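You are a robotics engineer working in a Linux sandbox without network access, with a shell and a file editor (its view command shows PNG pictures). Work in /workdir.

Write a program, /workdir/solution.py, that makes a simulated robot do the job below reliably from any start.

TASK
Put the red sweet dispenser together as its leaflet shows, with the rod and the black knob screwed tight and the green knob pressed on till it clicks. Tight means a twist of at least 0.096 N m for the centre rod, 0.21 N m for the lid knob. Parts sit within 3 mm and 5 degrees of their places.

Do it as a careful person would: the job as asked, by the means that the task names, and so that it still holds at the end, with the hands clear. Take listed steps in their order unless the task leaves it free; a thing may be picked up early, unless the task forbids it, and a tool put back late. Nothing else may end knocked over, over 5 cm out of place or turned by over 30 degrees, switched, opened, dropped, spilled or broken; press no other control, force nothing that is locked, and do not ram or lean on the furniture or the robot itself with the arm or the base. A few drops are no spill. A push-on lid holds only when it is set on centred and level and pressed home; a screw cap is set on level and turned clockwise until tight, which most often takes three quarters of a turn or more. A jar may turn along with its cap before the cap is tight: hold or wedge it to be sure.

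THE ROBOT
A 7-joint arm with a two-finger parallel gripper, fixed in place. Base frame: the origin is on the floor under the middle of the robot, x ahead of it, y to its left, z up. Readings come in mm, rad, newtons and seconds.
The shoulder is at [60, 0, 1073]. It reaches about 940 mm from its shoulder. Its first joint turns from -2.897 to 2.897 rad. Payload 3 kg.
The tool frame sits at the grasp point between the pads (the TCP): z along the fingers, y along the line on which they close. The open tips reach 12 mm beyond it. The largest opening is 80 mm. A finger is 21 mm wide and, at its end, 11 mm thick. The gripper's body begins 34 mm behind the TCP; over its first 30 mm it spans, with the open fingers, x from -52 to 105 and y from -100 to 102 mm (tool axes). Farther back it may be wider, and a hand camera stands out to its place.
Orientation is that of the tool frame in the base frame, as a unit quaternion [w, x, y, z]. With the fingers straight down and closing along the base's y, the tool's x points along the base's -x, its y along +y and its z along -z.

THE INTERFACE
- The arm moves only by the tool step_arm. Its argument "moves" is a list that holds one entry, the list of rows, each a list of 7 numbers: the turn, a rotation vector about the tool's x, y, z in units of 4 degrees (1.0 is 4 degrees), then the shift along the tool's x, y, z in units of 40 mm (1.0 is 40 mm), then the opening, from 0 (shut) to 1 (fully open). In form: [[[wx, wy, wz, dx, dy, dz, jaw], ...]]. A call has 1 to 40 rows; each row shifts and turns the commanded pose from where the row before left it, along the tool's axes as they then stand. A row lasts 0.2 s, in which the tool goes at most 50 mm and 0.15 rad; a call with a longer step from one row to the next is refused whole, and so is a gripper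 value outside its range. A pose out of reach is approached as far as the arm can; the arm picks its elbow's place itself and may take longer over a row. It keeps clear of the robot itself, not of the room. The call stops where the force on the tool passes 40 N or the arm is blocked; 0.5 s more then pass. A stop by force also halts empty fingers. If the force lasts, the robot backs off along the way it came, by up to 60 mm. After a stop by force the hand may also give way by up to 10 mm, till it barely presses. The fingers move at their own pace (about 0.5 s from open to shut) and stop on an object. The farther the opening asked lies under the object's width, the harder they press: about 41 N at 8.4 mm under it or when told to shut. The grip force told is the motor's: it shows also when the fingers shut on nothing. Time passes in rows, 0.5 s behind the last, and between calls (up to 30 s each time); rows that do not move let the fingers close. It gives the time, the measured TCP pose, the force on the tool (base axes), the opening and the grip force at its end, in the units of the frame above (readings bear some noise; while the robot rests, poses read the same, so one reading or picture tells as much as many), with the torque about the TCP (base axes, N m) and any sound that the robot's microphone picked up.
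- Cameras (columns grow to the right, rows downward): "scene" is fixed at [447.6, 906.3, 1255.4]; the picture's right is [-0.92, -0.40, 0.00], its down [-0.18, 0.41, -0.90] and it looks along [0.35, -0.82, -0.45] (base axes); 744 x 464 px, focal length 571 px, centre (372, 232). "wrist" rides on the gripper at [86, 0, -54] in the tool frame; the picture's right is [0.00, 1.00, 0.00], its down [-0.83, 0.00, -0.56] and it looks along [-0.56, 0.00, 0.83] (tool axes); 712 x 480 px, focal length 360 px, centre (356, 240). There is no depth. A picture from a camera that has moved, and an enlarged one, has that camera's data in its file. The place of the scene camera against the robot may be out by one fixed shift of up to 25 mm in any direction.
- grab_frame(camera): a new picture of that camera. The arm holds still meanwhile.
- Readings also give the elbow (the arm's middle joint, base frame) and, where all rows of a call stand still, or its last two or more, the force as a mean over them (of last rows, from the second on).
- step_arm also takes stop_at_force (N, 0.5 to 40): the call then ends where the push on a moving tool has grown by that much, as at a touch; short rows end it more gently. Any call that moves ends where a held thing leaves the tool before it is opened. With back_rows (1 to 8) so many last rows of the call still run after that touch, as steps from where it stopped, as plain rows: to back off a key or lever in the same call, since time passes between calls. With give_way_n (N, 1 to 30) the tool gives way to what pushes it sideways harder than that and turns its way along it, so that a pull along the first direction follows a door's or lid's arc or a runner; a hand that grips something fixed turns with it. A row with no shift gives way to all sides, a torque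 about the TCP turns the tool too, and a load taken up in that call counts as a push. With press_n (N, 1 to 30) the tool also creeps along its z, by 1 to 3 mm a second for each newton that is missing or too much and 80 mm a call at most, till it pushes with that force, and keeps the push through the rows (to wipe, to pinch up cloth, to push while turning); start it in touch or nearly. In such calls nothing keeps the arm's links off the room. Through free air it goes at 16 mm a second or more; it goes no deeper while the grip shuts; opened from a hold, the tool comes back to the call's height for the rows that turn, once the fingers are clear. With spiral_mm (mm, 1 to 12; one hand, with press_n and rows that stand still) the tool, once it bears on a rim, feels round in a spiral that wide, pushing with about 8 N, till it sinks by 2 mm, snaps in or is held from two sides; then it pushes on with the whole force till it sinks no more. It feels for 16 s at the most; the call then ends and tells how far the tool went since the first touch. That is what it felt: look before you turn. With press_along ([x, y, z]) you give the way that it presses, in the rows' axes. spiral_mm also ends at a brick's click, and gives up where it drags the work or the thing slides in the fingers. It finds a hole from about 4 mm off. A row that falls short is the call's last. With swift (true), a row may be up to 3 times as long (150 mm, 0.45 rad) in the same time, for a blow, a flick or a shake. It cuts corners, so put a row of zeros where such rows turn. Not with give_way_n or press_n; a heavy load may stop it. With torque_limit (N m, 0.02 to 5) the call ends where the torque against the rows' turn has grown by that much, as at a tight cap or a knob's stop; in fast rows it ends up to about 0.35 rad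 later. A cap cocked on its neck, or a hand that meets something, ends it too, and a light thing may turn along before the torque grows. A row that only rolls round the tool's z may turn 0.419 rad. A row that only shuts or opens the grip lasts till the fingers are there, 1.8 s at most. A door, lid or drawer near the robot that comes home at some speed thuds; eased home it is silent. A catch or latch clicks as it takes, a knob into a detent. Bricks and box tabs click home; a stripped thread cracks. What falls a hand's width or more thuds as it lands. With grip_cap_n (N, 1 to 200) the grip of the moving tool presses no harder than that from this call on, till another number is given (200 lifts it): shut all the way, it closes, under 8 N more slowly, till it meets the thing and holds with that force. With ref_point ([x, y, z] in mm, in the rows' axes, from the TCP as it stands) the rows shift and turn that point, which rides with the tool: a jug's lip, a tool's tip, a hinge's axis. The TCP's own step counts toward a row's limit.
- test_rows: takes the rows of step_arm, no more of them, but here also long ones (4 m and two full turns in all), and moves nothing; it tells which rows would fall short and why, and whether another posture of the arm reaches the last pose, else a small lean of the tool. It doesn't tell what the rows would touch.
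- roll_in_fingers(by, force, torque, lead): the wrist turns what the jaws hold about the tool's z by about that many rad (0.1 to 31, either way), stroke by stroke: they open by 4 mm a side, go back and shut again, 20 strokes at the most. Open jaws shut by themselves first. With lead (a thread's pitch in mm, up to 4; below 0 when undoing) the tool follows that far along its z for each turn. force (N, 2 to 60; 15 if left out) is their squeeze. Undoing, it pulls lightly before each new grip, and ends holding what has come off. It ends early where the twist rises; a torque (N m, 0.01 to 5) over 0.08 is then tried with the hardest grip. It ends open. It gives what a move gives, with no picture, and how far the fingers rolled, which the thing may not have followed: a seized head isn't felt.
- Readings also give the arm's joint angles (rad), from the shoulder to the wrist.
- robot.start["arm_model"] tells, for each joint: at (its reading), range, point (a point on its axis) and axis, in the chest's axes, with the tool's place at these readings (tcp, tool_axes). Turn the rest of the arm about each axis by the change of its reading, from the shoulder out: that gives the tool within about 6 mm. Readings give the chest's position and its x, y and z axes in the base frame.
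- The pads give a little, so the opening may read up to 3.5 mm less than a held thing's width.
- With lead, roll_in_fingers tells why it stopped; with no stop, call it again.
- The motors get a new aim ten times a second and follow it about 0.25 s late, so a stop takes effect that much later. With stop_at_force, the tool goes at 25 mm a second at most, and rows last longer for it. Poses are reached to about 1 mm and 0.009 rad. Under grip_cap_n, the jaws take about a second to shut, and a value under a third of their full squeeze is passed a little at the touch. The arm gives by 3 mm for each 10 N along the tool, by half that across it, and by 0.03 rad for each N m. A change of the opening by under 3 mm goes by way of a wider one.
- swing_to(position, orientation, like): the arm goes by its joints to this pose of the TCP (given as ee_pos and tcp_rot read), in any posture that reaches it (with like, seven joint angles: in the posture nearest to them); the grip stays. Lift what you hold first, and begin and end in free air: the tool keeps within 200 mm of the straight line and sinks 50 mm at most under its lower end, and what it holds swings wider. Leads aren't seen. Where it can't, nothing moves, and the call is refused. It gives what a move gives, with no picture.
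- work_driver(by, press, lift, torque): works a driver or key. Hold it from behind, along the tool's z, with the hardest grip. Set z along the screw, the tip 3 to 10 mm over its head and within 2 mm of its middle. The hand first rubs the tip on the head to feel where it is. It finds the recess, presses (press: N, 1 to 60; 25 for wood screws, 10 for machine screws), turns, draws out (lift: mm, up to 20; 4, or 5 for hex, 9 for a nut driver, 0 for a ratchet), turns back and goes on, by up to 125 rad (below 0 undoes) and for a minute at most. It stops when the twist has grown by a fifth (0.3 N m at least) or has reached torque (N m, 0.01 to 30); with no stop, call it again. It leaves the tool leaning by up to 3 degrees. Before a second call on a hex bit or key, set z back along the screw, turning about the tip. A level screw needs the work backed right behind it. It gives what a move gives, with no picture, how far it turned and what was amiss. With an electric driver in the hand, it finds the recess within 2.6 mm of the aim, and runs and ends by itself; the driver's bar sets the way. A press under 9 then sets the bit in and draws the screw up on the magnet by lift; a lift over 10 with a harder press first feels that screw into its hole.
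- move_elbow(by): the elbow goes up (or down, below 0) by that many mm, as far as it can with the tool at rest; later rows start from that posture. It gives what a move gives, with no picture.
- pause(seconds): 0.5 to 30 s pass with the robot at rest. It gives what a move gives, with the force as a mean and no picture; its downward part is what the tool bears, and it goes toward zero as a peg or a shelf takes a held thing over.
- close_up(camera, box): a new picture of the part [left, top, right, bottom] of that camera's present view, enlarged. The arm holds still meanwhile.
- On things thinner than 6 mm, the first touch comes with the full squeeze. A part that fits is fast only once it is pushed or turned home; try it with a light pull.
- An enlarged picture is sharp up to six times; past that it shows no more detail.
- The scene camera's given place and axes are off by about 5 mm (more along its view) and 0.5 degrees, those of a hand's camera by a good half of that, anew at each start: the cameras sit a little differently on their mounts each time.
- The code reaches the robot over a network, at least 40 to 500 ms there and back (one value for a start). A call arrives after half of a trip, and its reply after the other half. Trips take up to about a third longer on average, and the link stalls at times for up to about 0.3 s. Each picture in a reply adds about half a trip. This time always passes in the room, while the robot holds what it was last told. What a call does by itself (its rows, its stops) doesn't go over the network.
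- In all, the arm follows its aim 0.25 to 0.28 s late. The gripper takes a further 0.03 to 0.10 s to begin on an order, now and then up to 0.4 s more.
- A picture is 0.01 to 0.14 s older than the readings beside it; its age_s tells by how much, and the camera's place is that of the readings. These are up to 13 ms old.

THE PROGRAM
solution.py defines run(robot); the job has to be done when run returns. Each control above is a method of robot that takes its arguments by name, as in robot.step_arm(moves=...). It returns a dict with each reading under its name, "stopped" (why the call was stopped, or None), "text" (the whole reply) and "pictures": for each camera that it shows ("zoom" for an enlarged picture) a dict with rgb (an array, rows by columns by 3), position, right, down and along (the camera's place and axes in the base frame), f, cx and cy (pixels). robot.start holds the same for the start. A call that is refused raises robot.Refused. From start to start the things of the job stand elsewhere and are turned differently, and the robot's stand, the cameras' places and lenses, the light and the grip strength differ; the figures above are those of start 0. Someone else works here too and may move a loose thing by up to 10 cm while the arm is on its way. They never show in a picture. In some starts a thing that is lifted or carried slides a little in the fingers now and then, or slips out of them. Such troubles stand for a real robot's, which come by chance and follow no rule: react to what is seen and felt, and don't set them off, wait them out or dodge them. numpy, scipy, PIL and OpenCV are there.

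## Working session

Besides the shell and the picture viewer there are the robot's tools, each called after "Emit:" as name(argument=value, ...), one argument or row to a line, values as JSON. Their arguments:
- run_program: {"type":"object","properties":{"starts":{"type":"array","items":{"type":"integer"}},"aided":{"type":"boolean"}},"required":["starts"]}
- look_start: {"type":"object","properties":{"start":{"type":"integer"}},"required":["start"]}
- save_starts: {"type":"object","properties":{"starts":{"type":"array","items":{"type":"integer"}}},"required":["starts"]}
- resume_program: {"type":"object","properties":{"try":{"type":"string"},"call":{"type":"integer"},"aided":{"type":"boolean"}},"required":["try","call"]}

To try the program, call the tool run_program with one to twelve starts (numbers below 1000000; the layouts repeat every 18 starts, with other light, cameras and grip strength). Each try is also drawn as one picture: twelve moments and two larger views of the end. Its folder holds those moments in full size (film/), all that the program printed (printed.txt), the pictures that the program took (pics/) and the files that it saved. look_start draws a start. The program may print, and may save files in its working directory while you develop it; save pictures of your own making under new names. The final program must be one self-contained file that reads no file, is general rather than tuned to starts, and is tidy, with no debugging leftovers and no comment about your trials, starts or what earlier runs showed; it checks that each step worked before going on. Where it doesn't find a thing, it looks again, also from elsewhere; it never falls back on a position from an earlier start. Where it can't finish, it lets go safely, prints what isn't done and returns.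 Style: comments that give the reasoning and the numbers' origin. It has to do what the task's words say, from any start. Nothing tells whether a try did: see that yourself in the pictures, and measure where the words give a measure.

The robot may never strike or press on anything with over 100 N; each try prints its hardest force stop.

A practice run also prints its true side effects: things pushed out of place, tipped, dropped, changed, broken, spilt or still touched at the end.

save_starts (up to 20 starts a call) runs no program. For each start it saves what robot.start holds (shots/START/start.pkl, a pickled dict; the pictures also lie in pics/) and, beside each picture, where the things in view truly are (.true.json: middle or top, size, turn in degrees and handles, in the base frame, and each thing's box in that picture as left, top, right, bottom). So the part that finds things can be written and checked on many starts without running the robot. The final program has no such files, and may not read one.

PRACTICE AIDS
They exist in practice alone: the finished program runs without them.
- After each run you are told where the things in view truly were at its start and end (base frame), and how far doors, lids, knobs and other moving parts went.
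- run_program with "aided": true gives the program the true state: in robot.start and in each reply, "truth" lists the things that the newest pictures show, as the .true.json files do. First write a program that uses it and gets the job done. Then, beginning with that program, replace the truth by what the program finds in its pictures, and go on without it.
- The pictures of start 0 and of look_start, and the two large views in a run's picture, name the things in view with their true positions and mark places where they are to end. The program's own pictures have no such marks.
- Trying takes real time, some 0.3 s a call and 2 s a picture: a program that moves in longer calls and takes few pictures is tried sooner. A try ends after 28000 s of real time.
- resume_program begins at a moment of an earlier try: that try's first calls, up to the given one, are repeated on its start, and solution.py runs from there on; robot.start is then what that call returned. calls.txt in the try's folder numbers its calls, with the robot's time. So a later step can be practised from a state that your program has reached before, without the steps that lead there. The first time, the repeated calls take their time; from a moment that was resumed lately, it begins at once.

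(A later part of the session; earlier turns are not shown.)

Emit:
run_program(
  starts=[146,147,148,149,150,151,152,153,154,155,156,157],
  aided=false,
)

```text
start 146: the program ran to its end; ended at 838 s after 344 calls; force stops 0; side effects: none; picture: runs/052_start146/film.png
truly, at the start (base frame, mm): drive gear middle [483.0, 304.0, 750.0], turned -84.0 degrees; portion wheel middle [133.0, 743.0, 753.0], turned -146.0 degrees; guard plate middle [174.0, 586.0, 747.0], turned -124.0 degrees; dispenser drum middle [243.0, 834.0, 795.0], turned 122.0 degrees; dispenser lid middle [312.0, 690.0, 752.0], turned -37.0 degrees; catch cup middle [589.0, 243.0, 757.0], turned -117.0 degrees; centre rod middle [660.0, 298.0, 816.0], turned -46.0 degrees; lid knob middle [665.0, 400.0, 750.0], turned 4.0 degrees; turning knob middle [561.0, 489.0, 752.0], turned -146.0 degrees
truly, at the end (base frame, mm): portion wheel middle [373.0, 521.0, 824.0], turned -151.0 degrees; guard plate middle [365.0, 513.0, 835.0], turned -45.0 degrees; dispenser drum middle [373.0, 523.0, 891.0], turned 68.0 degrees; dispenser lid middle [374.0, 522.0, 952.0], turned -62.0 degrees; catch cup middle [297.0, 444.0, 765.0], turned -32.0 degrees; centre rod middle [373.0, 522.0, 908.0], turned 36.0 degrees; lid knob middle [373.0, 522.0, 974.0], turned 173.0 degrees; turning knob middle [440.0, 456.0, 812.0], turned 69.0 degrees; dispenser base middle [363.0, 478.0, 795.0], turned -45.0 degrees
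Setback with the green knob: it can't be gripped as its seat needs.
The dispenser is put together.

start 147: the program ran to its end; ended at 806 s after 308 calls; force stops 0; side effects: none; picture: runs/052_start147/film.png
truly, at the start (base frame, mm): drive gear middle [314.0, -445.0, 750.0], turned 68.0 degrees; portion wheel middle [625.0, -34.0, 753.0], turned 7.0 degrees; guard plate middle [540.0, -131.0, 747.0], turned 138.0 degrees; dispenser drum middle [834.0, -241.0, 795.0], turned -126.0 degrees; dispenser lid middle [641.0, -220.0, 752.0], turned -46.0 degrees; catch cup middle [217.0, -507.0, 757.0], turned 70.0 degrees; centre rod middle [396.0, -644.0, 816.0], turned -134.0 degrees; lid knob middle [304.0, -576.0, 750.0], turned -160.0 degrees; turning knob middle [325.0, -704.0, 752.0], turned -88.0 degrees; dispenser base middle [477.0, -363.0, 795.0], turned -135.0 degrees; peg board middle [436.0, -602.0, 754.0], turned -134.0 degrees
truly, at the end (base frame, mm): drive gear middle [522.0, -374.0, 816.0], turned 83.0 degrees; portion wheel middle [523.0, -374.0, 824.0], turned -19.0 degrees; guard plate middle [514.0, -366.0, 835.0], turned -135.0 degrees; dispenser drum middle [522.0, -373.0, 891.0], turned -170.0 degrees; dispenser lid middle [522.0, -373.0, 952.0], turned -61.0 degrees; catch cup middle [444.0, -296.0, 765.0], turned 105.0 degrees; centre rod middle [522.0, -373.0, 908.0], turned -17.0 degrees; lid knob middle [522.0, -373.0, 974.0], turned 21.0 degrees; turning knob middle [456.0, -439.0, 812.0], turned 52.0 degrees; dispenser base middle [478.0, -362.0, 795.0], turned -135.0 degrees
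Setback with the wheel: it isn't where it was.
The dispenser is put together.

start 148: the program ran to its end; ended at 925 s after 360 calls; force stops 0; side effects: none; picture: runs/052_start148/film.png
truly, at the start (base frame, mm): drive gear middle [626.0, 84.0, 750.0], turned 20.0 degrees; portion wheel middle [280.0, 399.0, 753.0], turned 20.0 degrees; guard plate middle [387.0, 285.0, 747.0], turned -132.0 degrees; dispenser drum middle [373.0, 528.0, 795.0], turned -85.0 degrees; dispenser lid middle [477.0, 399.0, 752.0], turned 137.0 degrees; catch cup middle [705.0, -64.0, 757.0], turned -91.0 degrees; centre rod middle [781.0, 114.0, 816.0], turned -48.0 degrees; lid knob middle [537.0, 47.0, 750.0], turned 122.0 degrees; turning knob middle [867.0, 31.0, 752.0], turned -17.0 degrees
truly, at the end (base frame, mm): drive gear middle [515.0, 240.0, 816.0], turned -54.0 degrees; portion wheel middle [514.0, 240.0, 824.0], turned -17.0 degrees; guard plate middle [506.0, 230.0, 835.0], turned -45.0 degrees; dispenser drum middle [515.0, 239.0, 891.0], turned -110.0 degrees; dispenser lid middle [515.0, 240.0, 952.0], turned 99.0 degrees; catch cup middle [437.0, 162.0, 765.0], turned -35.0 degrees; centre rod middle [514.0, 239.0, 908.0], turned 56.0 degrees; lid knob middle [514.0, 239.0, 974.0], turned -118.0 degrees; turning knob middle [581.0, 173.0, 812.0], turned 148.0 degrees; dispenser base middle [504.0, 195.0, 795.0], turned -45.0 degrees; dispenser leaflet middle [715.0, 411.0, 873.0], turned -45.0 degrees
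Setback with the lid: it slipped out of the fingers.
Setback with the black knob: the fingers met something.
Setback with the cup: stopped in row 6: the held thing left the tool; the commanded pose is now the measured one.
The dispenser is put together.

start 149: the program ran to its end; ended at 771 s after 308 calls; force stops 0; side effects: none; picture: runs/052_start149/film.png
truly, at the start (base frame, mm): drive gear middle [427.0, 326.0, 750.0], turned 57.0 degrees; portion wheel middle [35.0, 653.0, 753.0], turned 54.0 degrees; guard plate middle [142.0, 560.0, 747.0], turned -54.0 degrees; dispenser drum middle [139.0, 799.0, 795.0], turned 167.0 degrees; dispenser lid middle [256.0, 687.0, 752.0], turned -55.0 degrees; catch cup middle [545.0, 299.0, 757.0], turned -21.0 degrees; centre rod middle [585.0, 407.0, 816.0], turned -53.0 degrees; lid knob middle [516.0, 375.0, 750.0], turned -68.0 degrees; turning knob middle [544.0, 199.0, 752.0], turned -123.0 degrees; dispenser base middle [327.0, 513.0, 795.0], turned -45.0 degrees; peg board middle [551.0, 454.0, 754.0], turned -53.0 degrees
truly, at the end (base frame, mm): portion wheel middle [338.0, 558.0, 824.0], turned 29.0 degrees; guard plate middle [330.0, 550.0, 835.0], turned -45.0 degrees; dispenser drum middle [339.0, 558.0, 891.0], turned 132.0 degrees; dispenser lid middle [338.0, 558.0, 952.0], turned -70.0 degrees; catch cup middle [261.0, 480.0, 765.0], turned 64.0 degrees; centre rod middle [338.0, 557.0, 908.0], turned 70.0 degrees; lid knob middle [338.0, 557.0, 974.0], turned 74.0 degrees; turning knob middle [404.0, 491.0, 812.0], turned -8.0 degrees; dispenser base middle [327.0, 513.0, 795.0], turned -45.0 degrees
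The dispenser is put together.

start 150: the program ran to its end; ended at 1311 s after 529 calls; force stops 0; side effects: none; picture: runs/052_start150/film.png
truly, at the start (base frame, mm): drive gear middle [387.0, 346.0, 750.0], turned -163.0 degrees; portion wheel middle [42.0, 650.0, 753.0], turned -45.0 degrees; guard plate middle [149.0, 567.0, 747.0], turned -56.0 degrees; dispenser drum middle [144.0, 789.0, 795.0], turned 120.0 degrees; dispenser lid middle [278.0, 704.0, 752.0], turned -45.0 degrees; catch cup middle [495.0, 262.0, 757.0], turned 48.0 degrees; centre rod middle [649.0, 358.0, 816.0], turned -42.0 degrees; lid knob middle [698.0, 383.0, 750.0], turned -84.0 degrees; turning knob middle [394.0, 651.0, 752.0], turned -109.0 degrees; peg board middle [606.0, 397.0, 754.0], turned -42.0 degrees
truly, at the end (base frame, mm): portion wheel middle [338.0, 557.0, 824.0], turned -64.0 degrees; guard plate middle [330.0, 548.0, 835.0], turned -45.0 degrees; dispenser drum middle [338.0, 558.0, 891.0], turned 93.0 degrees; dispenser lid middle [338.0, 557.0, 952.0], turned -122.0 degrees; catch cup middle [261.0, 479.0, 765.0], turned 87.0 degrees; centre rod middle [338.0, 557.0, 908.0], turned 43.0 degrees; lid knob middle [338.0, 557.0, 974.0], turned -72.0 degrees; turning knob middle [404.0, 491.0, 812.0], turned 97.0 degrees; dispenser base middle [327.0, 513.0, 795.0], turned -45.0 degrees
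Setback with the guard: it isn't where it was.
Setback with the guard: the held thing left the tool; the commanded pose is now the measured one.
Setback with the guard: it doesn't go in.
Setback with the green knob: the fingers met something.
Setback with the black knob: it can't be gripped as its seat needs.
The dispenser is put together.

start 151: the program ran to its end; ended at 773 s after 315 calls; force stops 0; side effects: none; picture: runs/052_start151/film.png
truly, at the start (base frame, mm): drive gear middle [494.0, 282.0, 750.0], turned 68.0 degrees; portion wheel middle [106.0, 698.0, 753.0], turned 88.0 degrees; guard plate middle [197.0, 577.0, 747.0], turned 11.0 degrees; dispenser drum middle [262.0, 853.0, 795.0], turned -32.0 degrees; dispenser lid middle [349.0, 723.0, 752.0], turned -34.0 degrees; catch cup middle [575.0, 194.0, 757.0], turned -133.0 degrees; centre rod middle [676.0, 356.0, 816.0], turned -44.0 degrees; lid knob middle [567.0, 352.0, 750.0], turned 28.0 degrees; turning knob middle [750.0, 416.0, 752.0], turned -125.0 degrees
truly, at the end (base frame, mm): portion wheel middle [409.0, 557.0, 824.0], turned 53.0 degrees; guard plate middle [401.0, 548.0, 835.0], turned -45.0 degrees; dispenser drum middle [409.0, 557.0, 891.0], turned -76.0 degrees; dispenser lid middle [409.0, 557.0, 952.0], turned -129.0 degrees; catch cup middle [331.0, 481.0, 765.0], turned -98.0 degrees; centre rod middle [409.0, 557.0, 908.0], turned 78.0 degrees; lid knob middle [409.0, 557.0, 974.0], turned -164.0 degrees; turning knob middle [475.0, 491.0, 812.0], turned 40.0 degrees; dispenser base middle [398.0, 513.0, 795.0], turned -45.0 degrees
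The dispenser is put together.

start 152: the program ran to its end; ended at 778 s after 309 calls; force stops 0; side effects: none; picture: runs/052_start152/film.png
truly, at the start (base frame, mm): drive gear middle [429.0, 242.0, 750.0], turned 55.0 degrees; portion wheel middle [114.0, 646.0, 753.0], turned 58.0 degrees; guard plate middle [198.0, 495.0, 747.0], turned 170.0 degrees; dispenser drum middle [260.0, 767.0, 795.0], turned -161.0 degrees; dispenser lid middle [306.0, 604.0, 752.0], turned -45.0 degrees; catch cup middle [489.0, 159.0, 757.0], turned -65.0 degrees; centre rod middle [593.0, 253.0, 816.0], turned -45.0 degrees; lid knob middle [620.0, 360.0, 750.0], turned 9.0 degrees; turning knob middle [701.0, 336.0, 752.0], turned 45.0 degrees; dispenser base middle [363.0, 407.0, 795.0], turned -45.0 degrees
truly, at the end (base frame, mm): drive gear middle [373.0, 451.0, 816.0], turned 81.0 degrees; portion wheel middle [373.0, 451.0, 824.0], turned 23.0 degrees; guard plate middle [365.0, 443.0, 835.0], turned -45.0 degrees; dispenser drum middle [374.0, 451.0, 891.0], turned -177.0 degrees; dispenser lid middle [374.0, 451.0, 952.0], turned -71.0 degrees; catch cup middle [295.0, 373.0, 765.0], turned -30.0 degrees; centre rod middle [373.0, 451.0, 908.0], turned 78.0 degrees; lid knob middle [373.0, 451.0, 974.0], turned -172.0 degrees; turning knob middle [440.0, 385.0, 812.0], turned 149.0 degrees; dispenser base middle [363.0, 407.0, 795.0], turned -45.0 degrees; peg board middle [552.0, 294.0, 754.0], turned -45.0 degrees
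The dispenser is put together.

start 153: the program ran to its end; ended at 856 s after 317 calls; force stops 0; side effects: none; picture: runs/052_start153/film.png
truly, at the start (base frame, mm): drive gear middle [535.0, -133.0, 750.0], turned 11.0 degrees; portion wheel middle [463.0, 399.0, 753.0], turned -38.0 degrees; guard plate middle [452.0, 246.0, 747.0], turned -82.0 degrees; dispenser drum middle [762.0, 428.0, 795.0], turned 81.0 degrees; dispenser lid middle [656.0, 283.0, 752.0], turned -93.0 degrees; catch cup middle [433.0, -96.0, 757.0], turned -123.0 degrees; centre rod middle [633.0, -213.0, 816.0], turned -90.0 degrees; lid knob middle [552.0, -231.0, 750.0], turned 24.0 degrees; turning knob middle [706.0, -166.0, 752.0], turned 64.0 degrees; peg board middle [633.0, -155.0, 754.0], turned -90.0 degrees; dispenser base middle [544.0, 81.0, 795.0], turned -90.0 degrees; dispenser leaflet middle [851.0, 94.0, 873.0], turned -89.0 degrees
truly, at the end (base frame, mm): drive gear middle [583.0, 105.0, 816.0], turned 40.0 degrees; portion wheel middle [583.0, 105.0, 824.0], turned -68.0 degrees; guard plate middle [571.0, 104.0, 835.0], turned -90.0 degrees; dispenser drum middle [583.0, 105.0, 891.0], turned 33.0 degrees; dispenser lid middle [583.0, 105.0, 952.0], turned -113.0 degrees; catch cup middle [474.0, 106.0, 765.0], turned -103.0 degrees; centre rod middle [583.0, 105.0, 908.0], turned 39.0 degrees; lid knob middle [583.0, 105.0, 974.0], turned -55.0 degrees; turning knob middle [583.0, 11.0, 812.0], turned 94.0 degrees; dispenser base middle [544.0, 81.0, 795.0], turned -90.0 degrees; peg board middle [633.0, -154.0, 754.0], turned -90.0 degrees
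Setback with the gear: it isn't where it was.
The dispenser is put together.

start 154: the program ran to its end; ended at 781 s after 310 calls; force stops 0; side effects: none; picture: runs/052_start154/film.png
truly, at the start (base frame, mm): drive gear middle [491.0, 299.0, 750.0], turned -52.0 degrees; portion wheel middle [233.0, 724.0, 753.0], turned 160.0 degrees; guard plate middle [253.0, 540.0, 747.0], turned 40.0 degrees; dispenser drum middle [345.0, 834.0, 795.0], turned -37.0 degrees; dispenser lid middle [357.0, 644.0, 752.0], turned -45.0 degrees; catch cup middle [538.0, 194.0, 757.0], turned 55.0 degrees; centre rod middle [667.0, 304.0, 816.0], turned -54.0 degrees; lid knob middle [626.0, 169.0, 750.0], turned -139.0 degrees; turning knob middle [479.0, 148.0, 752.0], turned 113.0 degrees; peg board middle [633.0, 351.0, 754.0], turned -54.0 degrees
truly, at the end (base frame, mm): drive gear middle [409.0, 487.0, 816.0], turned -50.0 degrees; portion wheel middle [409.0, 487.0, 824.0], turned 134.0 degrees; guard plate middle [401.0, 478.0, 835.0], turned -45.0 degrees; dispenser drum middle [409.0, 487.0, 891.0], turned -81.0 degrees; dispenser lid middle [409.0, 487.0, 952.0], turned -70.0 degrees; catch cup middle [331.0, 409.0, 765.0], turned 90.0 degrees; centre rod middle [409.0, 487.0, 908.0], turned 66.0 degrees; lid knob middle [409.0, 487.0, 974.0], turned 123.0 degrees; turning knob middle [475.0, 420.0, 812.0], turned -133.0 degrees; dispenser base middle [398.0, 442.0, 795.0], turned -45.0 degrees
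The dispenser is put together.

start 155: the program ran to its end; ended at 839 s after 356 calls; force stops 0; side effects: none; picture: runs/052_start155/film.png
truly, at the start (base frame, mm): drive gear middle [430.0, 308.0, 750.0], turned 12.0 degrees; portion wheel middle [53.0, 629.0, 753.0], turned 172.0 degrees; guard plate middle [113.0, 494.0, 747.0], turned -25.0 degrees; dispenser drum middle [152.0, 732.0, 795.0], turned -40.0 degrees; dispenser lid middle [275.0, 641.0, 752.0], turned -46.0 degrees; catch cup middle [503.0, 111.0, 757.0], turned -44.0 degrees; centre rod middle [664.0, 357.0, 816.0], turned -20.0 degrees; lid knob middle [464.0, 515.0, 750.0], turned -117.0 degrees; turning knob middle [518.0, 474.0, 752.0], turned -63.0 degrees; dispenser base middle [327.0, 442.0, 795.0], turned -45.0 degrees
truly, at the end (base frame, mm): drive gear middle [338.0, 487.0, 816.0], turned 7.0 degrees; portion wheel middle [338.0, 487.0, 824.0], turned 167.0 degrees; guard plate middle [329.0, 478.0, 835.0], turned -45.0 degrees; dispenser drum middle [337.0, 487.0, 891.0], turned -66.0 degrees; dispenser lid middle [338.0, 487.0, 952.0], turned -50.0 degrees; catch cup middle [260.0, 409.0, 765.0], turned 46.0 degrees; centre rod middle [338.0, 487.0, 908.0], turned 111.0 degrees; lid knob middle [338.0, 487.0, 974.0], turned 165.0 degrees; turning knob middle [404.0, 420.0, 812.0], turned -58.0 degrees; dispenser base middle [327.0, 442.0, 795.0], turned -45.0 degrees
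Setback with the cup: it isn't where it was.
The dispenser is put together.

start 156: the program ran to its end; ended at 814 s after 322 calls; force stops 0; side effects: none; picture: runs/052_start156/film.png
truly, at the start (base frame, mm): drive gear middle [488.0, 376.0, 750.0], turned 55.0 degrees; portion wheel middle [46.0, 669.0, 753.0], turned 125.0 degrees; guard plate middle [160.0, 568.0, 747.0], turned -163.0 degrees; dispenser drum middle [187.0, 822.0, 795.0], turned -56.0 degrees; dispenser lid middle [282.0, 719.0, 752.0], turned -44.0 degrees; catch cup middle [543.0, 282.0, 757.0], turned 149.0 degrees; centre rod middle [635.0, 384.0, 816.0], turned -41.0 degrees; lid knob middle [470.0, 202.0, 750.0], turned -96.0 degrees; turning knob middle [240.0, 377.0, 752.0], turned -117.0 degrees; dispenser base middle [327.0, 513.0, 795.0], turned -45.0 degrees; peg board middle [591.0, 423.0, 754.0], turned -41.0 degrees; dispenser leaflet middle [564.0, 684.0, 873.0], turned -44.0 degrees
truly, at the end (base frame, mm): portion wheel middle [338.0, 557.0, 824.0], turned 111.0 degrees; guard plate middle [329.0, 548.0, 835.0], turned -45.0 degrees; dispenser drum middle [338.0, 558.0, 891.0], turned -122.0 degrees; dispenser lid middle [339.0, 558.0, 952.0], turned -129.0 degrees; catch cup middle [261.0, 479.0, 765.0], turned -116.0 degrees; centre rod middle [338.0, 557.0, 908.0], turned 91.0 degrees; lid knob middle [338.0, 557.0, 974.0], turned 85.0 degrees; turning knob middle [404.0, 491.0, 812.0], turned -142.0 degrees; dispenser base middle [327.0, 513.0, 795.0], turned -45.0 degrees
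Setback with the wheel: it isn't where it was.
The dispenser is put together.

start 157: the program ran to its end; ended at 747 s after 302 calls; force stops 0; side effects: none; picture: runs/052_start157/film.png
truly, at the start (base frame, mm): drive gear middle [461.0, 367.0, 750.0], turned -135.0 degrees; portion wheel middle [104.0, 682.0, 753.0], turned -121.0 degrees; guard plate middle [215.0, 623.0, 747.0], turned -41.0 degrees; dispenser drum middle [233.0, 853.0, 795.0], turned 144.0 degrees; dispenser lid middle [300.0, 708.0, 752.0], turned -41.0 degrees; catch cup middle [530.0, 160.0, 757.0], turned 15.0 degrees; centre rod middle [654.0, 309.0, 816.0], turned -55.0 degrees; lid knob middle [635.0, 417.0, 750.0], turned -180.0 degrees; turning knob middle [307.0, 386.0, 752.0], turned -142.0 degrees
truly, at the end (base frame, mm): portion wheel middle [409.0, 557.0, 824.0], turned -155.0 degrees; guard plate middle [400.0, 548.0, 835.0], turned -45.0 degrees; dispenser drum middle [408.0, 558.0, 891.0], turned 110.0 degrees; dispenser lid middle [408.0, 557.0, 952.0], turned -56.0 degrees; catch cup middle [331.0, 479.0, 765.0], turned 50.0 degrees; centre rod middle [409.0, 557.0, 908.0], turned 55.0 degrees; lid knob middle [409.0, 557.0, 974.0], turned -9.0 degrees; turning knob middle [475.0, 491.0, 812.0], turned -67.0 degrees; dispenser base middle [398.0, 513.0, 795.0], turned -45.0 degrees
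The dispenser is put together.
```

View /workdir/runs/052_start150/film.png

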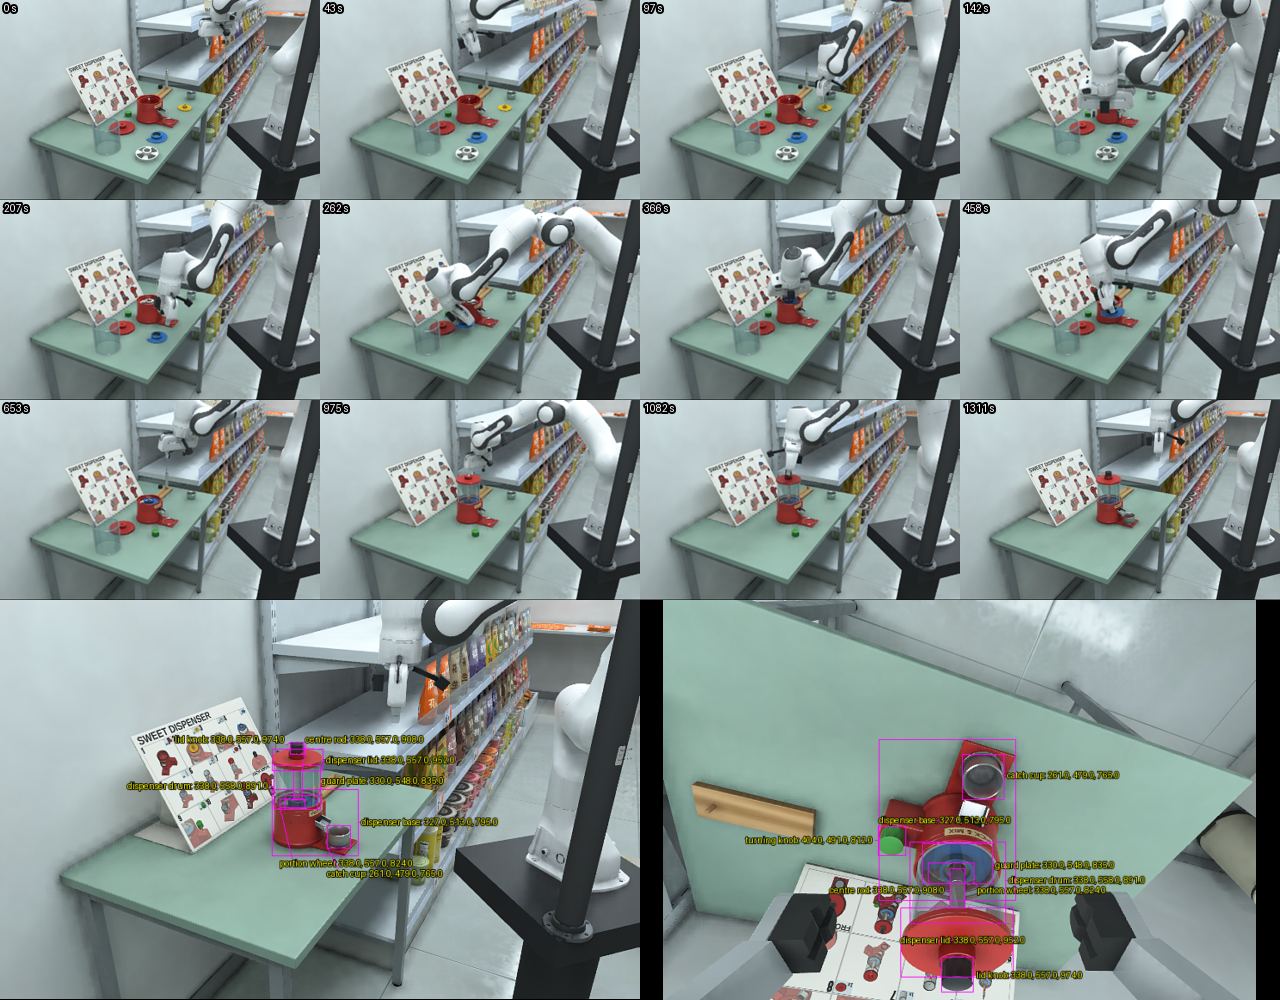

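View /workdir/runs/052_start148/film.png

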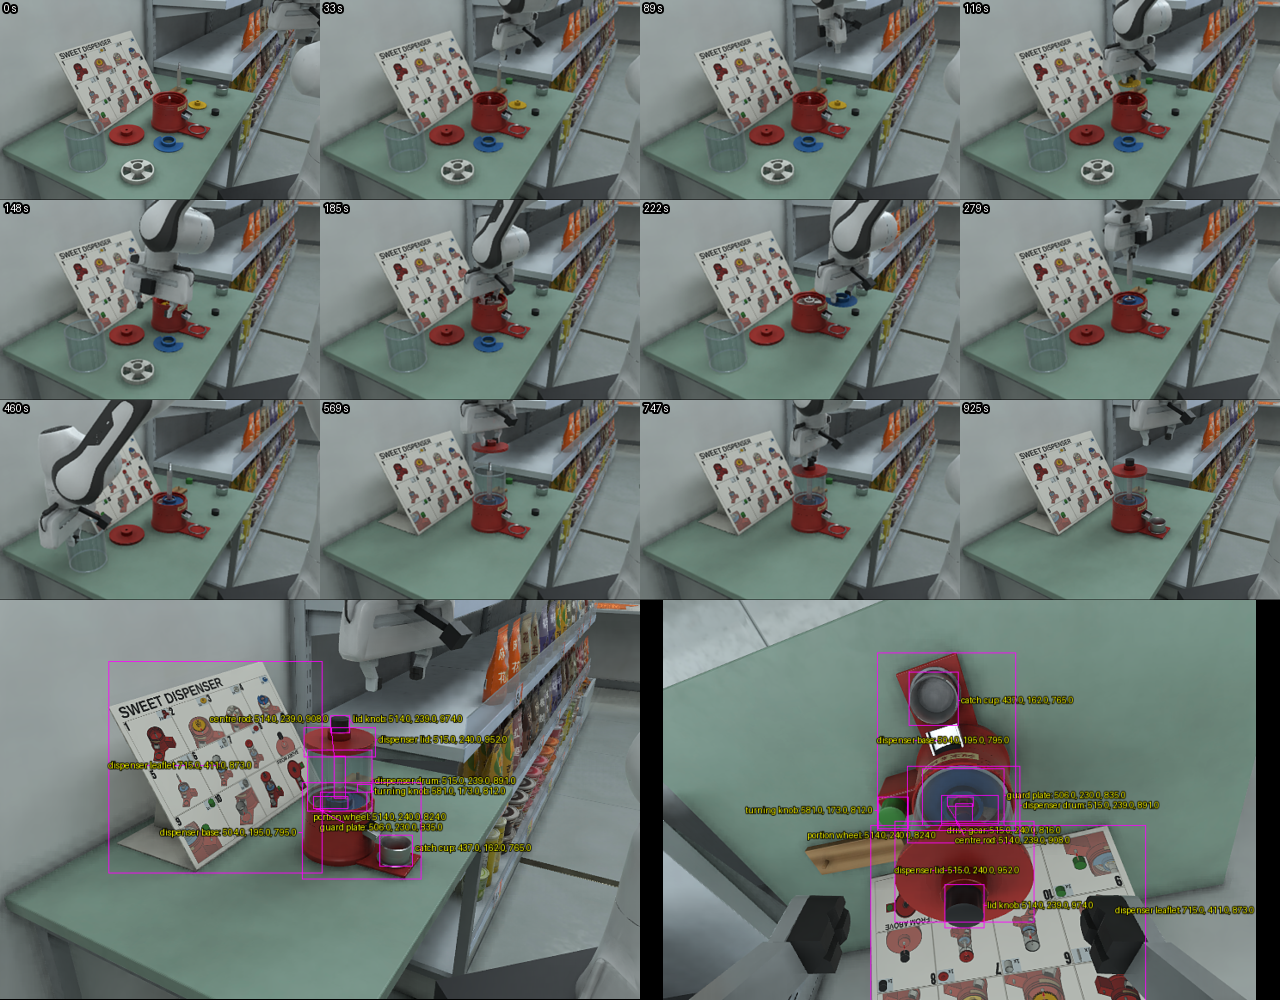

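```bash
cd /workdir; ls runs/052_start150; head -c 1500 runs/052_start150/calls.txt; echo; for s in $(seq 146 157); do echo "== $s"; grep -i "roll_in" runs/052_start$s/calls.txt | cut -c1-260; done | head -70
```

```text
calls.txt
film
film.png
pics
printed.txt
solution.py
1 2.0 s swing_to
2 2.9 s step_arm
3 3.0 s grab_frame
4 7.6 s swing_to
5 9.4 s swing_to
6 9.5 s grab_frame
7 11.6 s swing_to
8 13.6 s swing_to
9 13.8 s grab_frame
10 16.8 s swing_to
11 17.0 s grab_frame
12 20.0 s swing_to
13 20.2 s grab_frame
14 21.9 s swing_to
15 24.2 s swing_to
16 24.3 s grab_frame
17 30.5 s swing_to
18 32.2 s swing_to
19 32.4 s grab_frame
20 34.6 s swing_to
21 36.7 s swing_to
22 36.8 s grab_frame
23 38.9 s swing_to
24 40.6 s swing_to
25 40.8 s grab_frame
26 42.6 s swing_to
27 44.6 s swing_to
28 44.8 s grab_frame
29 46.9 s swing_to
30 48.8 s swing_to
31 49.0 s grab_frame
32 51.1 s swing_to
33 53.0 s swing_to
34 53.2 s grab_frame
35 85.4 s swing_to
36 86.7 s swing_to
37 86.9 s grab_frame
38 88.9 s swing_to
39 91.5 s swing_to
40 91.7 s close_up
41 95.1 s swing_to
42 96.7 s swing_to
43 96.9 s close_up
44 98.2 s step_arm
45 101.7 s step_arm
46 103.3 s step_arm
47 103.5 s close_up
48 106.6 s step_arm
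49 108.4 s swing_to
50 110.5 s swing_to
51 111.9 s swing_to
52 112.9 s swing_to
53 113.1 s close_up
54 117.5 s step_arm
55 118.4 s step_arm
56 119.3 s step_arm
57 126.9 s step_arm
58 128.5 s step_arm
59 129.9 s step_arm
60 132.6 s step_arm
61 133.9 s step_arm
62 134.1 s grab_frame
63 136.0 s swing_to
64 138.2 s swing_to
65 138.4 s grab_frame
66 140.9 s swing_to
67 142.2 s swing_to
68 142.4 s close_up
69 144.9 s swing_to
70 146.6 s swing_to
71 146.8 s close_up
72 148.3 s step_arm
73 151.8 s step_arm
74 153.4 s step_arm
75 153.6 s close_up
76 156.7 s step_arm
77 158.4 
== 146
152 350.4 s roll_in_fingers
153 419.9 s roll_in_fingers
248 668.6 s roll_in_fingers
== 147
149 358.0 s roll_in_fingers
150 422.1 s roll_in_fingers
240 680.9 s roll_in_fingers
== 148
147 364.3 s roll_in_fingers
148 437.0 s roll_in_fingers
271 747.0 s roll_in_fingers
== 149
141 337.5 s roll_in_fingers
142 389.9 s roll_in_fingers
237 636.8 s roll_in_fingers
== 150
333 784.3 s roll_in_fingers
334 828.6 s roll_in_fingers
464 1181.5 s roll_in_fingers
== 151
146 335.8 s roll_in_fingers
147 390.7 s roll_in_fingers
245 652.1 s roll_in_fingers
== 152
149 359.4 s roll_in_fingers
150 419.6 s roll_in_fingers
245 658.4 s roll_in_fingers
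== 153
153 398.7 s roll_in_fingers
154 452.2 s roll_in_fingers
250 724.0 s roll_in_fingers
== 154
147 356.9 s roll_in_fingers
148 410.2 s roll_in_fingers
244 663.5 s roll_in_fingers
== 155
172 384.5 s roll_in_fingers
173 439.3 s roll_in_fingers
273 699.3 s roll_in_fingers
== 156
157 370.6 s roll_in_fingers
158 434.0 s roll_in_fingers
255 699.9 s roll_in_fingers
== 157
147 343.8 s roll_in_fingers
148 403.3 s roll_in_fingers
240 637.4 s roll_in_fingers
```

```bash
cd /workdir; ls runs/052_start148/pics | grep png | tr '\n' ' '; echo; sed -n 225,275p runs/052_start148/calls.txt | tr '\n' ';'; echo; echo; ls runs/052_start150/pics | grep png | tr '\n' ' '; echo; sed -n 85,330p runs/052_start150/calls.txt | sed 's/step_arm/st/;s/swing_to/sw/;s/close_up/CU/;s/grab_frame/GF/;s/ s / /' | tr '\n' ';'
```

```text
000_scene.png 000_wrist.png 004_wrist.png 008_wrist.png 012_wrist.png 014_wrist.png 017_wrist.png 020_wrist.png 024_wrist.png 028_wrist.png 031_wrist.png 035_wrist.png 039_wrist.png 042_wrist.png 046_wrist.png 050_zoom.png 053_zoom.png 059_zoom.png 065_zoom.png 078_wrist.png 083_wrist.png 085_zoom.png 087_zoom.png 092_zoom.png 098_zoom.png 109_wrist.png 111_wrist.png 115_zoom.png 118_zoom.png 123_zoom.png 130_zoom.png 140_wrist.png 144_wrist.png 147_zoom.png 149_zoom.png 154_zoom.png 162_zoom.png 181_wrist.png 183_wrist.png 185_zoom.png 187_zoom.png 192_zoom.png 200_zoom.png 203_zoom.png 212_wrist.png 215_wrist.png 220_zoom.png 224_zoom.png 228_zoom.png 233_wrist.png 238_zoom.png 242_zoom.png 246_zoom.png 253_zoom.png 263_wrist.png 266_wrist.png 269_zoom.png 272_zoom.png 277_wrist.png 279_zoom.png 282_zoom.png 286_zoom.png 294_zoom.png 296_zoom.png 313_wrist.png 318_wrist.png 320_zoom.png 322_zoom.png 326_zoom.png 333_zoom.png 342_wrist.png 345_wrist.png 347_zoom.png 349_zoom.png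 353_zoom.png 368_wrist.png 370_zoom.png 374_zoom.png 380_zoom.png 384_zoom.png 387_zoom.png 398_wrist.png 
225 584.2 s step_arm;226 587.0 s step_arm;227 588.2 s step_arm;228 588.5 s grab_frame;229 591.0 s swing_to;230 592.5 s swing_to;231 592.7 s grab_frame;232 595.6 s swing_to;233 598.1 s swing_to;234 598.4 s close_up;235 602.5 s swing_to;236 602.8 s close_up;237 604.2 s step_arm;238 606.9 s step_arm;239 613.5 s step_arm;240 614.6 s step_arm;241 614.9 s grab_frame;242 618.2 s swing_to;243 618.5 s close_up;244 622.6 s swing_to;245 624.0 s swing_to;246 624.3 s close_up;247 625.8 s step_arm;248 629.4 s step_arm;249 631.1 s step_arm;250 631.4 s close_up;251 634.6 s step_arm;252 636.6 s swing_to;253 638.1 s swing_to;254 640.7 s swing_to;255 643.3 s swing_to;256 644.4 s swing_to;257 644.7 s close_up;258 647.4 s swing_to;259 647.6 s close_up;260 651.9 s step_arm;261 652.9 s step_arm;262 653.9 s step_arm;263 656.5 s step_arm;264 658.7 s step_arm;265 667.0 s step_arm;266 668.2 s step_arm;267 669.8 s step_arm;268 670.8 s step_arm;269 672.0 s step_arm;270 673.4 s step_arm;271 747.0 s roll_in_fingers;272 749.8 s step_arm;273 750.9 s step_arm;274 751.2 s grab_frame;275 753.7 s swing_to;

000_scene.png 000_wrist.png 003_wrist.png 007_wrist.png 011_wrist.png 013_wrist.png 016_wrist.png 019_wrist.png 023_wrist.png 027_wrist.png 030_wrist.png 034_wrist.png 038_wrist.png 041_wrist.png 045_wrist.png 049_zoom.png 053_zoom.png 058_zoom.png 065_zoom.png 077_wrist.png 080_wrist.png 084_zoom.png 087_zoom.png 092_zoom.png 098_zoom.png 100_zoom.png 115_wrist.png 117_wrist.png 120_zoom.png 124_zoom.png 126_wrist.png 128_zoom.png 132_zoom.png 136_zoom.png 143_wrist.png 145_zoom.png 151_zoom.png 155_zoom.png 162_zoom.png 172_zoom.png 175_wrist.png 179_wrist.png 183_zoom.png 185_zoom.png 213_zoom.png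 216_wrist.png 220_wrist.png 224_zoom.png 226_zoom.png 253_zoom.png 258_zoom.png 266_wrist.png 269_zoom.png 273_zoom.png 277_zoom.png 282_zoom.png 292_wrist.png 294_wrist.png 297_zoom.png 302_zoom.png 310_wrist.png 312_zoom.png 315_zoom.png 319_zoom.png 321_zoom.png 326_zoom.png 338_wrist.png 345_zoom.png 351_zoom.png 355_zoom.png 361_zoom.png 364_zoom.png 382_wrist.png 388_wrist.png 390_zoom.png 392_zoom.png 396_zoom.png 404_zoom.png 406_zoom.png 415_wrist.png 418_wrist.png 422_zoom.png 427_zoom.png 432_zoom.png 439_zoom.png 449_wrist.png 453_wrist.png 455_zoom.png 460_zoom.png 464_zoom.png 466_zoom.png 474_zoom.png 483_wrist.png 486_zoom.png 491_zoom.png 495_zoom.png 501_zoom.png 518_wrist.png 521_wrist.png 524_zoom.png 526_zoom.png 530_zoom.png 536_zoom.png 545_wrist.png 549_wrist.png 552_zoom.png 555_zoom.png 559_zoom.png 565_zoom.png 567_zoom.png 578_wrist.png 
85 173.2 st;86 176.6 st;87 179.9 st;88 183.2 st;89 188.6 st;90 189.7 st;91 190.8 st;92 193.5 st;93 194.6 st;94 194.8 GF;95 196.9 sw;96 197.1 GF;97 200.1 sw;98 201.7 sw;99 201.9 CU;100 206.4 sw;101 208.3 sw;102 208.5 CU;103 210.6 sw;104 210.7 GF;105 215.0 sw;106 215.2 CU;107 219.3 sw;108 220.6 sw;109 220.8 CU;110 222.2 st;111 225.7 st;112 227.3 st;113 227.5 CU;114 230.7 st;115 232.4 sw;116 234.7 sw;117 236.5 sw;118 237.8 st;119 238.0 GF;120 241.4 sw;121 241.6 CU;122 247.1 sw;123 249.1 sw;124 250.5 sw;125 251.9 sw;126 252.1 CU;127 253.4 st;128 256.9 st;129 258.6 st;130 258.7 CU;131 262.0 st;132 273.2 st;133 275.4 sw;134 276.5 sw;135 276.7 CU;136 280.5 st;137 281.4 st;138 282.3 st;139 285.8 st;140 289.1 st;141 292.4 st;142 298.6 st;143 300.9 st;144 301.1 CU;145 304.8 sw;146 306.1 sw;147 306.3 GF;148 310.4 sw;149 312.4 sw;150 312.6 GF;151 318.8 sw;152 320.2 sw;153 321.7 sw;154 321.9 CU;155 324.7 sw;156 324.9 CU;157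 328.7 st;158 329.6 st;159 330.5 st;160 334.2 st;161 337.5 st;162 339.6 st;163 341.3 st;164 342.8 st;165 344.5 st;166 346.6 st;167 348.3 st;168 349.8 st;169 351.7 st;170 353.8 st;171 355.4 st;172 356.9 st;173 358.5 st;174 360.6 st;175 362.3 st;176 363.8 st;177 365.8 st;178 369.1 st;179 372.7 st;180 375.0 st;181 375.1 CU;182 379.1 sw;183 380.4 sw;184 380.6 GF;185 384.7 sw;186 386.6 sw;187 386.8 GF;188 393.6 sw;189 395.1 sw;190 396.5 sw;191 396.7 CU;192 400.0 sw;193 400.2 CU;194 404.5 st;195 405.4 st;196 406.3 st;197 410.1 st;198 413.4 st;199 415.5 st;200 417.2 st;201 418.7 st;202 420.2 st;203 422.3 st;204 424.0 st;205 425.5 st;206 427.5 st;207 429.6 st;208 431.3 st;209 432.8 st;210 435.2 st;211 437.3 st;212 439.0 st;213 440.5 st;214 442.1 st;215 445.3 st;216 449.7 st;217 451.9 st;218 452.1 CU;219 455.2 sw;220 458.1 sw;221 459.4 sw;222 459.5 CU;223 463.1 st;224 465.5 st;225 466.4 st;226 467.5 st;227 470.2 st;228 471.2 st;229 473.0 sw;230 473.1 GF;231 476.7 sw;232 478.6 sw;233 478.8 CU;234 482.3 sw;235 483.9 sw;236 484.1 CU;237 485.5 st;238 488.9 st;239 490.6 st;240 490.8 CU;241 493.9 st;242 495.6 sw;243 498.0 sw;244 499.0 sw;245 499.2 CU;246 502.9 st;247 503.8 st;248 504.7 st;249 509.4 st;250 510.3 st;251 511.3 st;252 514.0 st;253 515.1 st;254 515.3 GF;255 519.5 sw;256 519.6 GF;257 521.6 sw;258 523.0 sw;259 523.2 CU;260 540.0 sw;261 542.4 sw;262 543.5 sw;263 543.7 CU;264 545.1 st;265 547.9 st;266 549.0 st;267 550.1 st;268 551.7 st;269 557.1 st;270 562.1 st;271 562.3 GF;272 565.6 sw;273 565.8 CU;274 588.1 sw;275 588.3 CU;276 590.0 st;277 593.5 st;278 594.8 st;279 595.0 CU;280 598.0 st;281 598.2 CU;282 608.2 sw;283 610.9 sw;284 612.6 sw;285 613.7 sw;286 613.9 CU;287 617.7 st;288 620.0 st;289 620.9 st;290 622.0 st;291 624.7 st;292 625.8 st;293 627.2 sw;294 628.4 sw;295 630.7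 sw;296 632.2 sw;297 632.4 GF;298 636.0 sw;299 637.5 sw;300 639.2 sw;301 641.7 sw;302 643.0 sw;303 644.0 sw;304 644.2 CU;305 653.4 sw;306 655.5 sw;307 657.5 sw;308 659.1 sw;309 659.3 CU;310 660.7 st;311 664.2 st;312 665.3 st;313 665.5 CU;314 668.7 st;315 680.2 sw;316 682.8 sw;317 685.7 sw;318 687.2 sw;319 687.4 CU;320 690.0 st;321 690.1 CU;322 693.8 st;323 694.7 st;324 695.8 st;325 697.1 st;326 699.2 st;327 707.3 st;328 708.4 st;329 709.8 st;330 710.7 st;
```

```bash
cd /workdir; sh my/build.sh; python3 -c "import solution"; rm -f log.txt snaps.pkl; cat my/build.sh; cat src/c_arm.py
```

```text
cd /workdir; cat src/*.py my/debug.py $1 > solution.py
# ---------------------------------------------------------------- moving

def partway(a, b, share):
    return shift(*(b[:3, 3] - a[:3, 3]) * share) @ a @ turn(*rotvec(inverse(a) @ b) * share)


def between(a, b, step, turn_step):
    """Poses on the straight way from a to b, without a."""
    count = max(1, int(np.ceil(max(apart(a, b) / step,
                                   length(rotvec(inverse(a) @ b)) / turn_step))))
    return [partway(a, b, k / count) for k in range(1, count + 1)]


class Linkage:
    """The arm model of robot.start, to foresee the way of a swing."""

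    def __init__(self, start):
        model = start["arm_model"]
        self.at, self.axes = np.array(model["at"]), np.array(model["axis"])
        self.points = np.array(model["point"]) + start["chest position"]
        self.tool = frame(np.add(model["tcp"], start["chest position"]),
                          np.transpose(model["tool_axes"]))

    def forward(self, angles):
        """The tool's pose, and its shift and turn for each rad of each joint."""
        pose, axes, points = np.eye(4), [], []
        for point, axis, angle in zip(self.points, self.axes, angles - self.at):
            pose = pose @ shift(*point) @ turn(*axis * angle) @ shift(*-point)
            axes.append(pose[:3, :3] @ axis)
            points.append(carry(pose, point))
        pose = pose @ self.tool
        return pose, np.hstack([np.cross(axes, pose[:3, 3] - points), axes]).T

    def nearest(self, goal, like):
        """The joint angles nearest to `like` that bring the tool to the goal."""
        angles, weights = like, np.array([1, 1, 1, 200, 200, 200])      # 200 mm: the hand's length
        for _ in range(30):
            pose, slopes = self.forward(angles)
            slopes = weights[:, None] * slopes
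            miss = weights * np.r_[(goal - pose)[:3, 3], rotvec(goal @ inverse(pose))]
            step = np.linalg.solve(slopes.T @ slopes + np.eye(7),
                                   slopes.T @ miss + 0.5 * (like - angles))
            angles = angles + step / max(1, 4 * length(step))
        return angles

    def sway(self, start, end):
        """How far the hand leaves its way while the joints go evenly from start to end."""
        first, last = self.forward(start)[0], self.forward(end)[0]
        marks = [(0, 0, 0), (100, 0, -60), (0, 100, -60), (0, -100, -60), (0, 0, -200)]
        straight = unpolar((polar(first) + polar(last)) / 2)
        halfway = self.forward((start + end) / 2)[0]
        return length(carry(halfway, marks) - carry(straight, marks)).max()


class Arm:
    """The robot's controls in terms of poses.

    Rows go on from the commanded pose, which the robot doesn't tell. The tool
    sticks up to 1 mm to either side of it, so `aim` averages the readings.
    """

    def __init__(self, robot):
        self.robot, self.linkage = robot, Linkage(robot.start)
        self.error = np.zeros(6)        # of the hand camera on its mount
        self.offset = np.zeros(3)       # of the pose readings against the camera's places
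        self.heard = ""
        self.take(robot.start)
        self.jaw = 0.0 if robot.start["grip_force"] > 5 else min(self.width / 80, 1.0)

    def take(self, reply, goal=None):
        """Notes a reply; goal is the commanded pose where that is known."""
        w, x, y, z = reply["tcp_rot"]
        self.pose = frame(reply["ee_pos"] + self.offset,
                          Rotation.from_quat([x, y, z, w]).as_matrix())
        self.reply, self.width = reply, reply["grip_width"]
        self.force = np.array(reply.get("mean force", reply["force"]))
        self.heard += "".join(text for text in reply["text"].splitlines()
                              if text.startswith("heard"))
        if goal is None:
            self.aim, self.samples = self.pose, 0
        else:
            self.samples += 1
            self.aim = partway(goal, self.pose, max(1 / self.samples, 0.25))
        return reply

    def rows(self, poses):
        changes = [inverse(a) @ b for a, b in zip([self.aim] + poses, poses)]
        return [np.r_[rotvec(c) / (4 * DEG), c[:3, 3] / 40, self.jaw].tolist() for c in changes]

    def follow(self, poses, step=40.0, turn_step=0.13, rest=0, **options):
        """Goes through these poses, then rests for some rows; tells whether it got there.

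        A row may be 50 mm and 0.15 rad long, and a call may have 40 of them.
        """
        poses = [p for a, b in zip([self.aim] + poses, poses)
                 for p in between(a, b, step, turn_step)]
        poses += poses[-1:] * rest
        while poses:
            now, poses = poses[:40], poses[40:]
            reply = self.robot.step_arm(moves=[self.rows(now)], **options)
            whole = not reply["stopped"] and "out of reach" not in reply["text"]
            self.take(reply, now[-1] if whole and "press_n" not in options else None)
            if not whole:
                return False
        return True

    def swing_to(self, pose, room):
        """Goes to the pose by the joints, unless the hand would stray farther than room."""
        now = np.array(self.reply["joint angles"])
        for like in (joints(pose), now):
            angles = self.linkage.nearest(pose, like)
            if self.linkage.sway(now, angles) < room:
                x, y, z, w = Rotation.from_matrix(pose[:3, :3]).as_quat()
                try:
                    reply = self.robot.swing_to(position=(pose[:3, 3] - self.offset).tolist(),
                                                orientation=[w, x, y, z], like=angles.tolist())
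                except self.robot.Refused:
                    LOG("  swing refused", polar(pose), angles)
                    continue
                self.take(reply, None if reply["stopped"] else pose)
                if abs(angles - reply["joint angles"]).max() > 0.1: LOG("  joints differ", angles, reply["joint angles"])  #D
                if reply["stopped"]:
                    raise Setback(reply["stopped"])
                return True
            LOG("  sway", round(self.linkage.sway(now, angles)), round(room), now, angles)
        return False

    def grip(self, opening):
        self.jaw = float(np.clip(opening / 80, 0, 1))
        self.follow([self.aim])

    def look(self, point=None, radius=0.0):
        """A picture of the hand camera, enlarged to the ball round point if there is one."""
        if point is None:
            picture = self.robot.grab_frame(camera="wrist")["pictures"]["wrist"]
        else:
            lens = self.robot.start["pictures"]["wrist"]
            size = np.array(lens["rgb"].shape[1::-1])
            *across, depth = carry(inverse(self.pose @ MOUNT @ nudge(self.error)), point)
            scale = lens["f"] / max(depth, 1)
            half = size / 2 * np.clip(2 * radius * scale / size[1], 1 / 6, 1)
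            middle = np.clip(np.array(across) * scale + size / 2, half, size - half)
            box = np.rint(np.r_[middle - half, middle + half]).astype(int).tolist()
            picture = self.robot.close_up(camera="wrist", box=box)["pictures"]["zoom"]
        view = View(picture, self.error, self.width)
        # Everything is measured by the camera, so its idea of the tool's place counts.
        change = view.tool[:3, 3] - self.pose[:3, 3]
        self.offset = self.offset + change
        self.aim, self.pose = shift(*change) @ self.aim, view.tool
        return view
```

Emit:
run_program(
  starts=[148,150],
  aided=true,
)

```text
start 148: the program ran to its end; ended at 1126 s after 348 calls; force stops 0; side effects: di jar on the floor; picture: runs/053_start148/film.png
truly, at the start (base frame, mm): drive gear middle [626.0, 84.0, 750.0], turned 20.0 degrees; portion wheel middle [280.0, 399.0, 753.0], turned 20.0 degrees; guard plate middle [387.0, 285.0, 747.0], turned -132.0 degrees; dispenser drum middle [373.0, 528.0, 795.0], turned -85.0 degrees; dispenser lid middle [477.0, 399.0, 752.0], turned 137.0 degrees; catch cup middle [705.0, -64.0, 757.0], turned -91.0 degrees; centre rod middle [781.0, 114.0, 816.0], turned -48.0 degrees; lid knob middle [537.0, 47.0, 750.0], turned 122.0 degrees; turning knob middle [867.0, 31.0, 752.0], turned -17.0 degrees
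truly, at the end (base frame, mm): drive gear middle [515.0, 239.0, 816.0], turned -54.0 degrees; portion wheel middle [514.0, 240.0, 824.0], turned -15.0 degrees; guard plate middle [506.0, 231.0, 835.0], turned -48.0 degrees; dispenser lid middle [477.0, 399.0, 752.0], turned 137.0 degrees; catch cup middle [705.0, -64.0, 757.0], turned -91.0 degrees; centre rod middle [515.0, 239.0, 908.0], turned 62.0 degrees; lid knob middle [537.0, 47.0, 750.0], turned 122.0 degrees; turning knob middle [867.0, 31.0, 752.0], turned -17.0 degrees; dispenser base middle [504.0, 195.0, 795.0], turned -45.0 degrees; dispenser leaflet middle [715.0, 411.0, 873.0], turned -45.0 degrees
Setback with the drum: the held thing left the tool; the commanded pose is now the measured one.
Setback with the drum: the fingers didn't shut on it.
Setback with the drum: the fingers didn't shut on it.
Setback with the drum: the fingers didn't shut on it.
Setback with the drum: it isn't where it was.
Setback with the drum: the fingers didn't shut on it.
Setback with the drum: the fingers didn't shut on it.
Setback with the drum: the fingers didn't shut on it.
Setback with the drum: the fingers didn't shut on it.
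Setback with the drum: the fingers didn't shut on it.
Not done: drum, lid, black knob, green knob, cup (10 setbacks with the drum).

start 150: the program ran to its end; ended at 1021 s after 386 calls; force stops 0; side effects: none; picture: runs/053_start150/film.png
truly, at the start (base frame, mm): drive gear middle [387.0, 346.0, 750.0], turned -163.0 degrees; portion wheel middle [42.0, 650.0, 753.0], turned -45.0 degrees; guard plate middle [149.0, 567.0, 747.0], turned -56.0 degrees; dispenser drum middle [144.0, 789.0, 795.0], turned 120.0 degrees; dispenser lid middle [278.0, 704.0, 752.0], turned -45.0 degrees; catch cup middle [495.0, 262.0, 757.0], turned 48.0 degrees; centre rod middle [649.0, 358.0, 816.0], turned -42.0 degrees; lid knob middle [698.0, 383.0, 750.0], turned -84.0 degrees; turning knob middle [394.0, 651.0, 752.0], turned -109.0 degrees; peg board middle [606.0, 397.0, 754.0], turned -42.0 degrees
truly, at the end (base frame, mm): portion wheel middle [339.0, 557.0, 824.0], turned -69.0 degrees; guard plate middle [330.0, 549.0, 835.0], turned -45.0 degrees; dispenser drum middle [338.0, 557.0, 891.0], turned 94.0 degrees; dispenser lid middle [338.0, 558.0, 952.0], turned -126.0 degrees; catch cup middle [261.0, 480.0, 765.0], turned 7.0 degrees; centre rod middle [338.0, 557.0, 908.0], turned 48.0 degrees; lid knob middle [338.0, 557.0, 974.0], turned -25.0 degrees; turning knob middle [405.0, 491.0, 812.0], turned 125.0 degrees; dispenser base middle [327.0, 513.0, 795.0], turned -45.0 degrees
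Setback with the black knob: it can't be gripped as its seat needs.
Setback with the cup: stopped in row 10: the held thing left the tool; the commanded pose is now the measured one.
The dispenser is put together.
```

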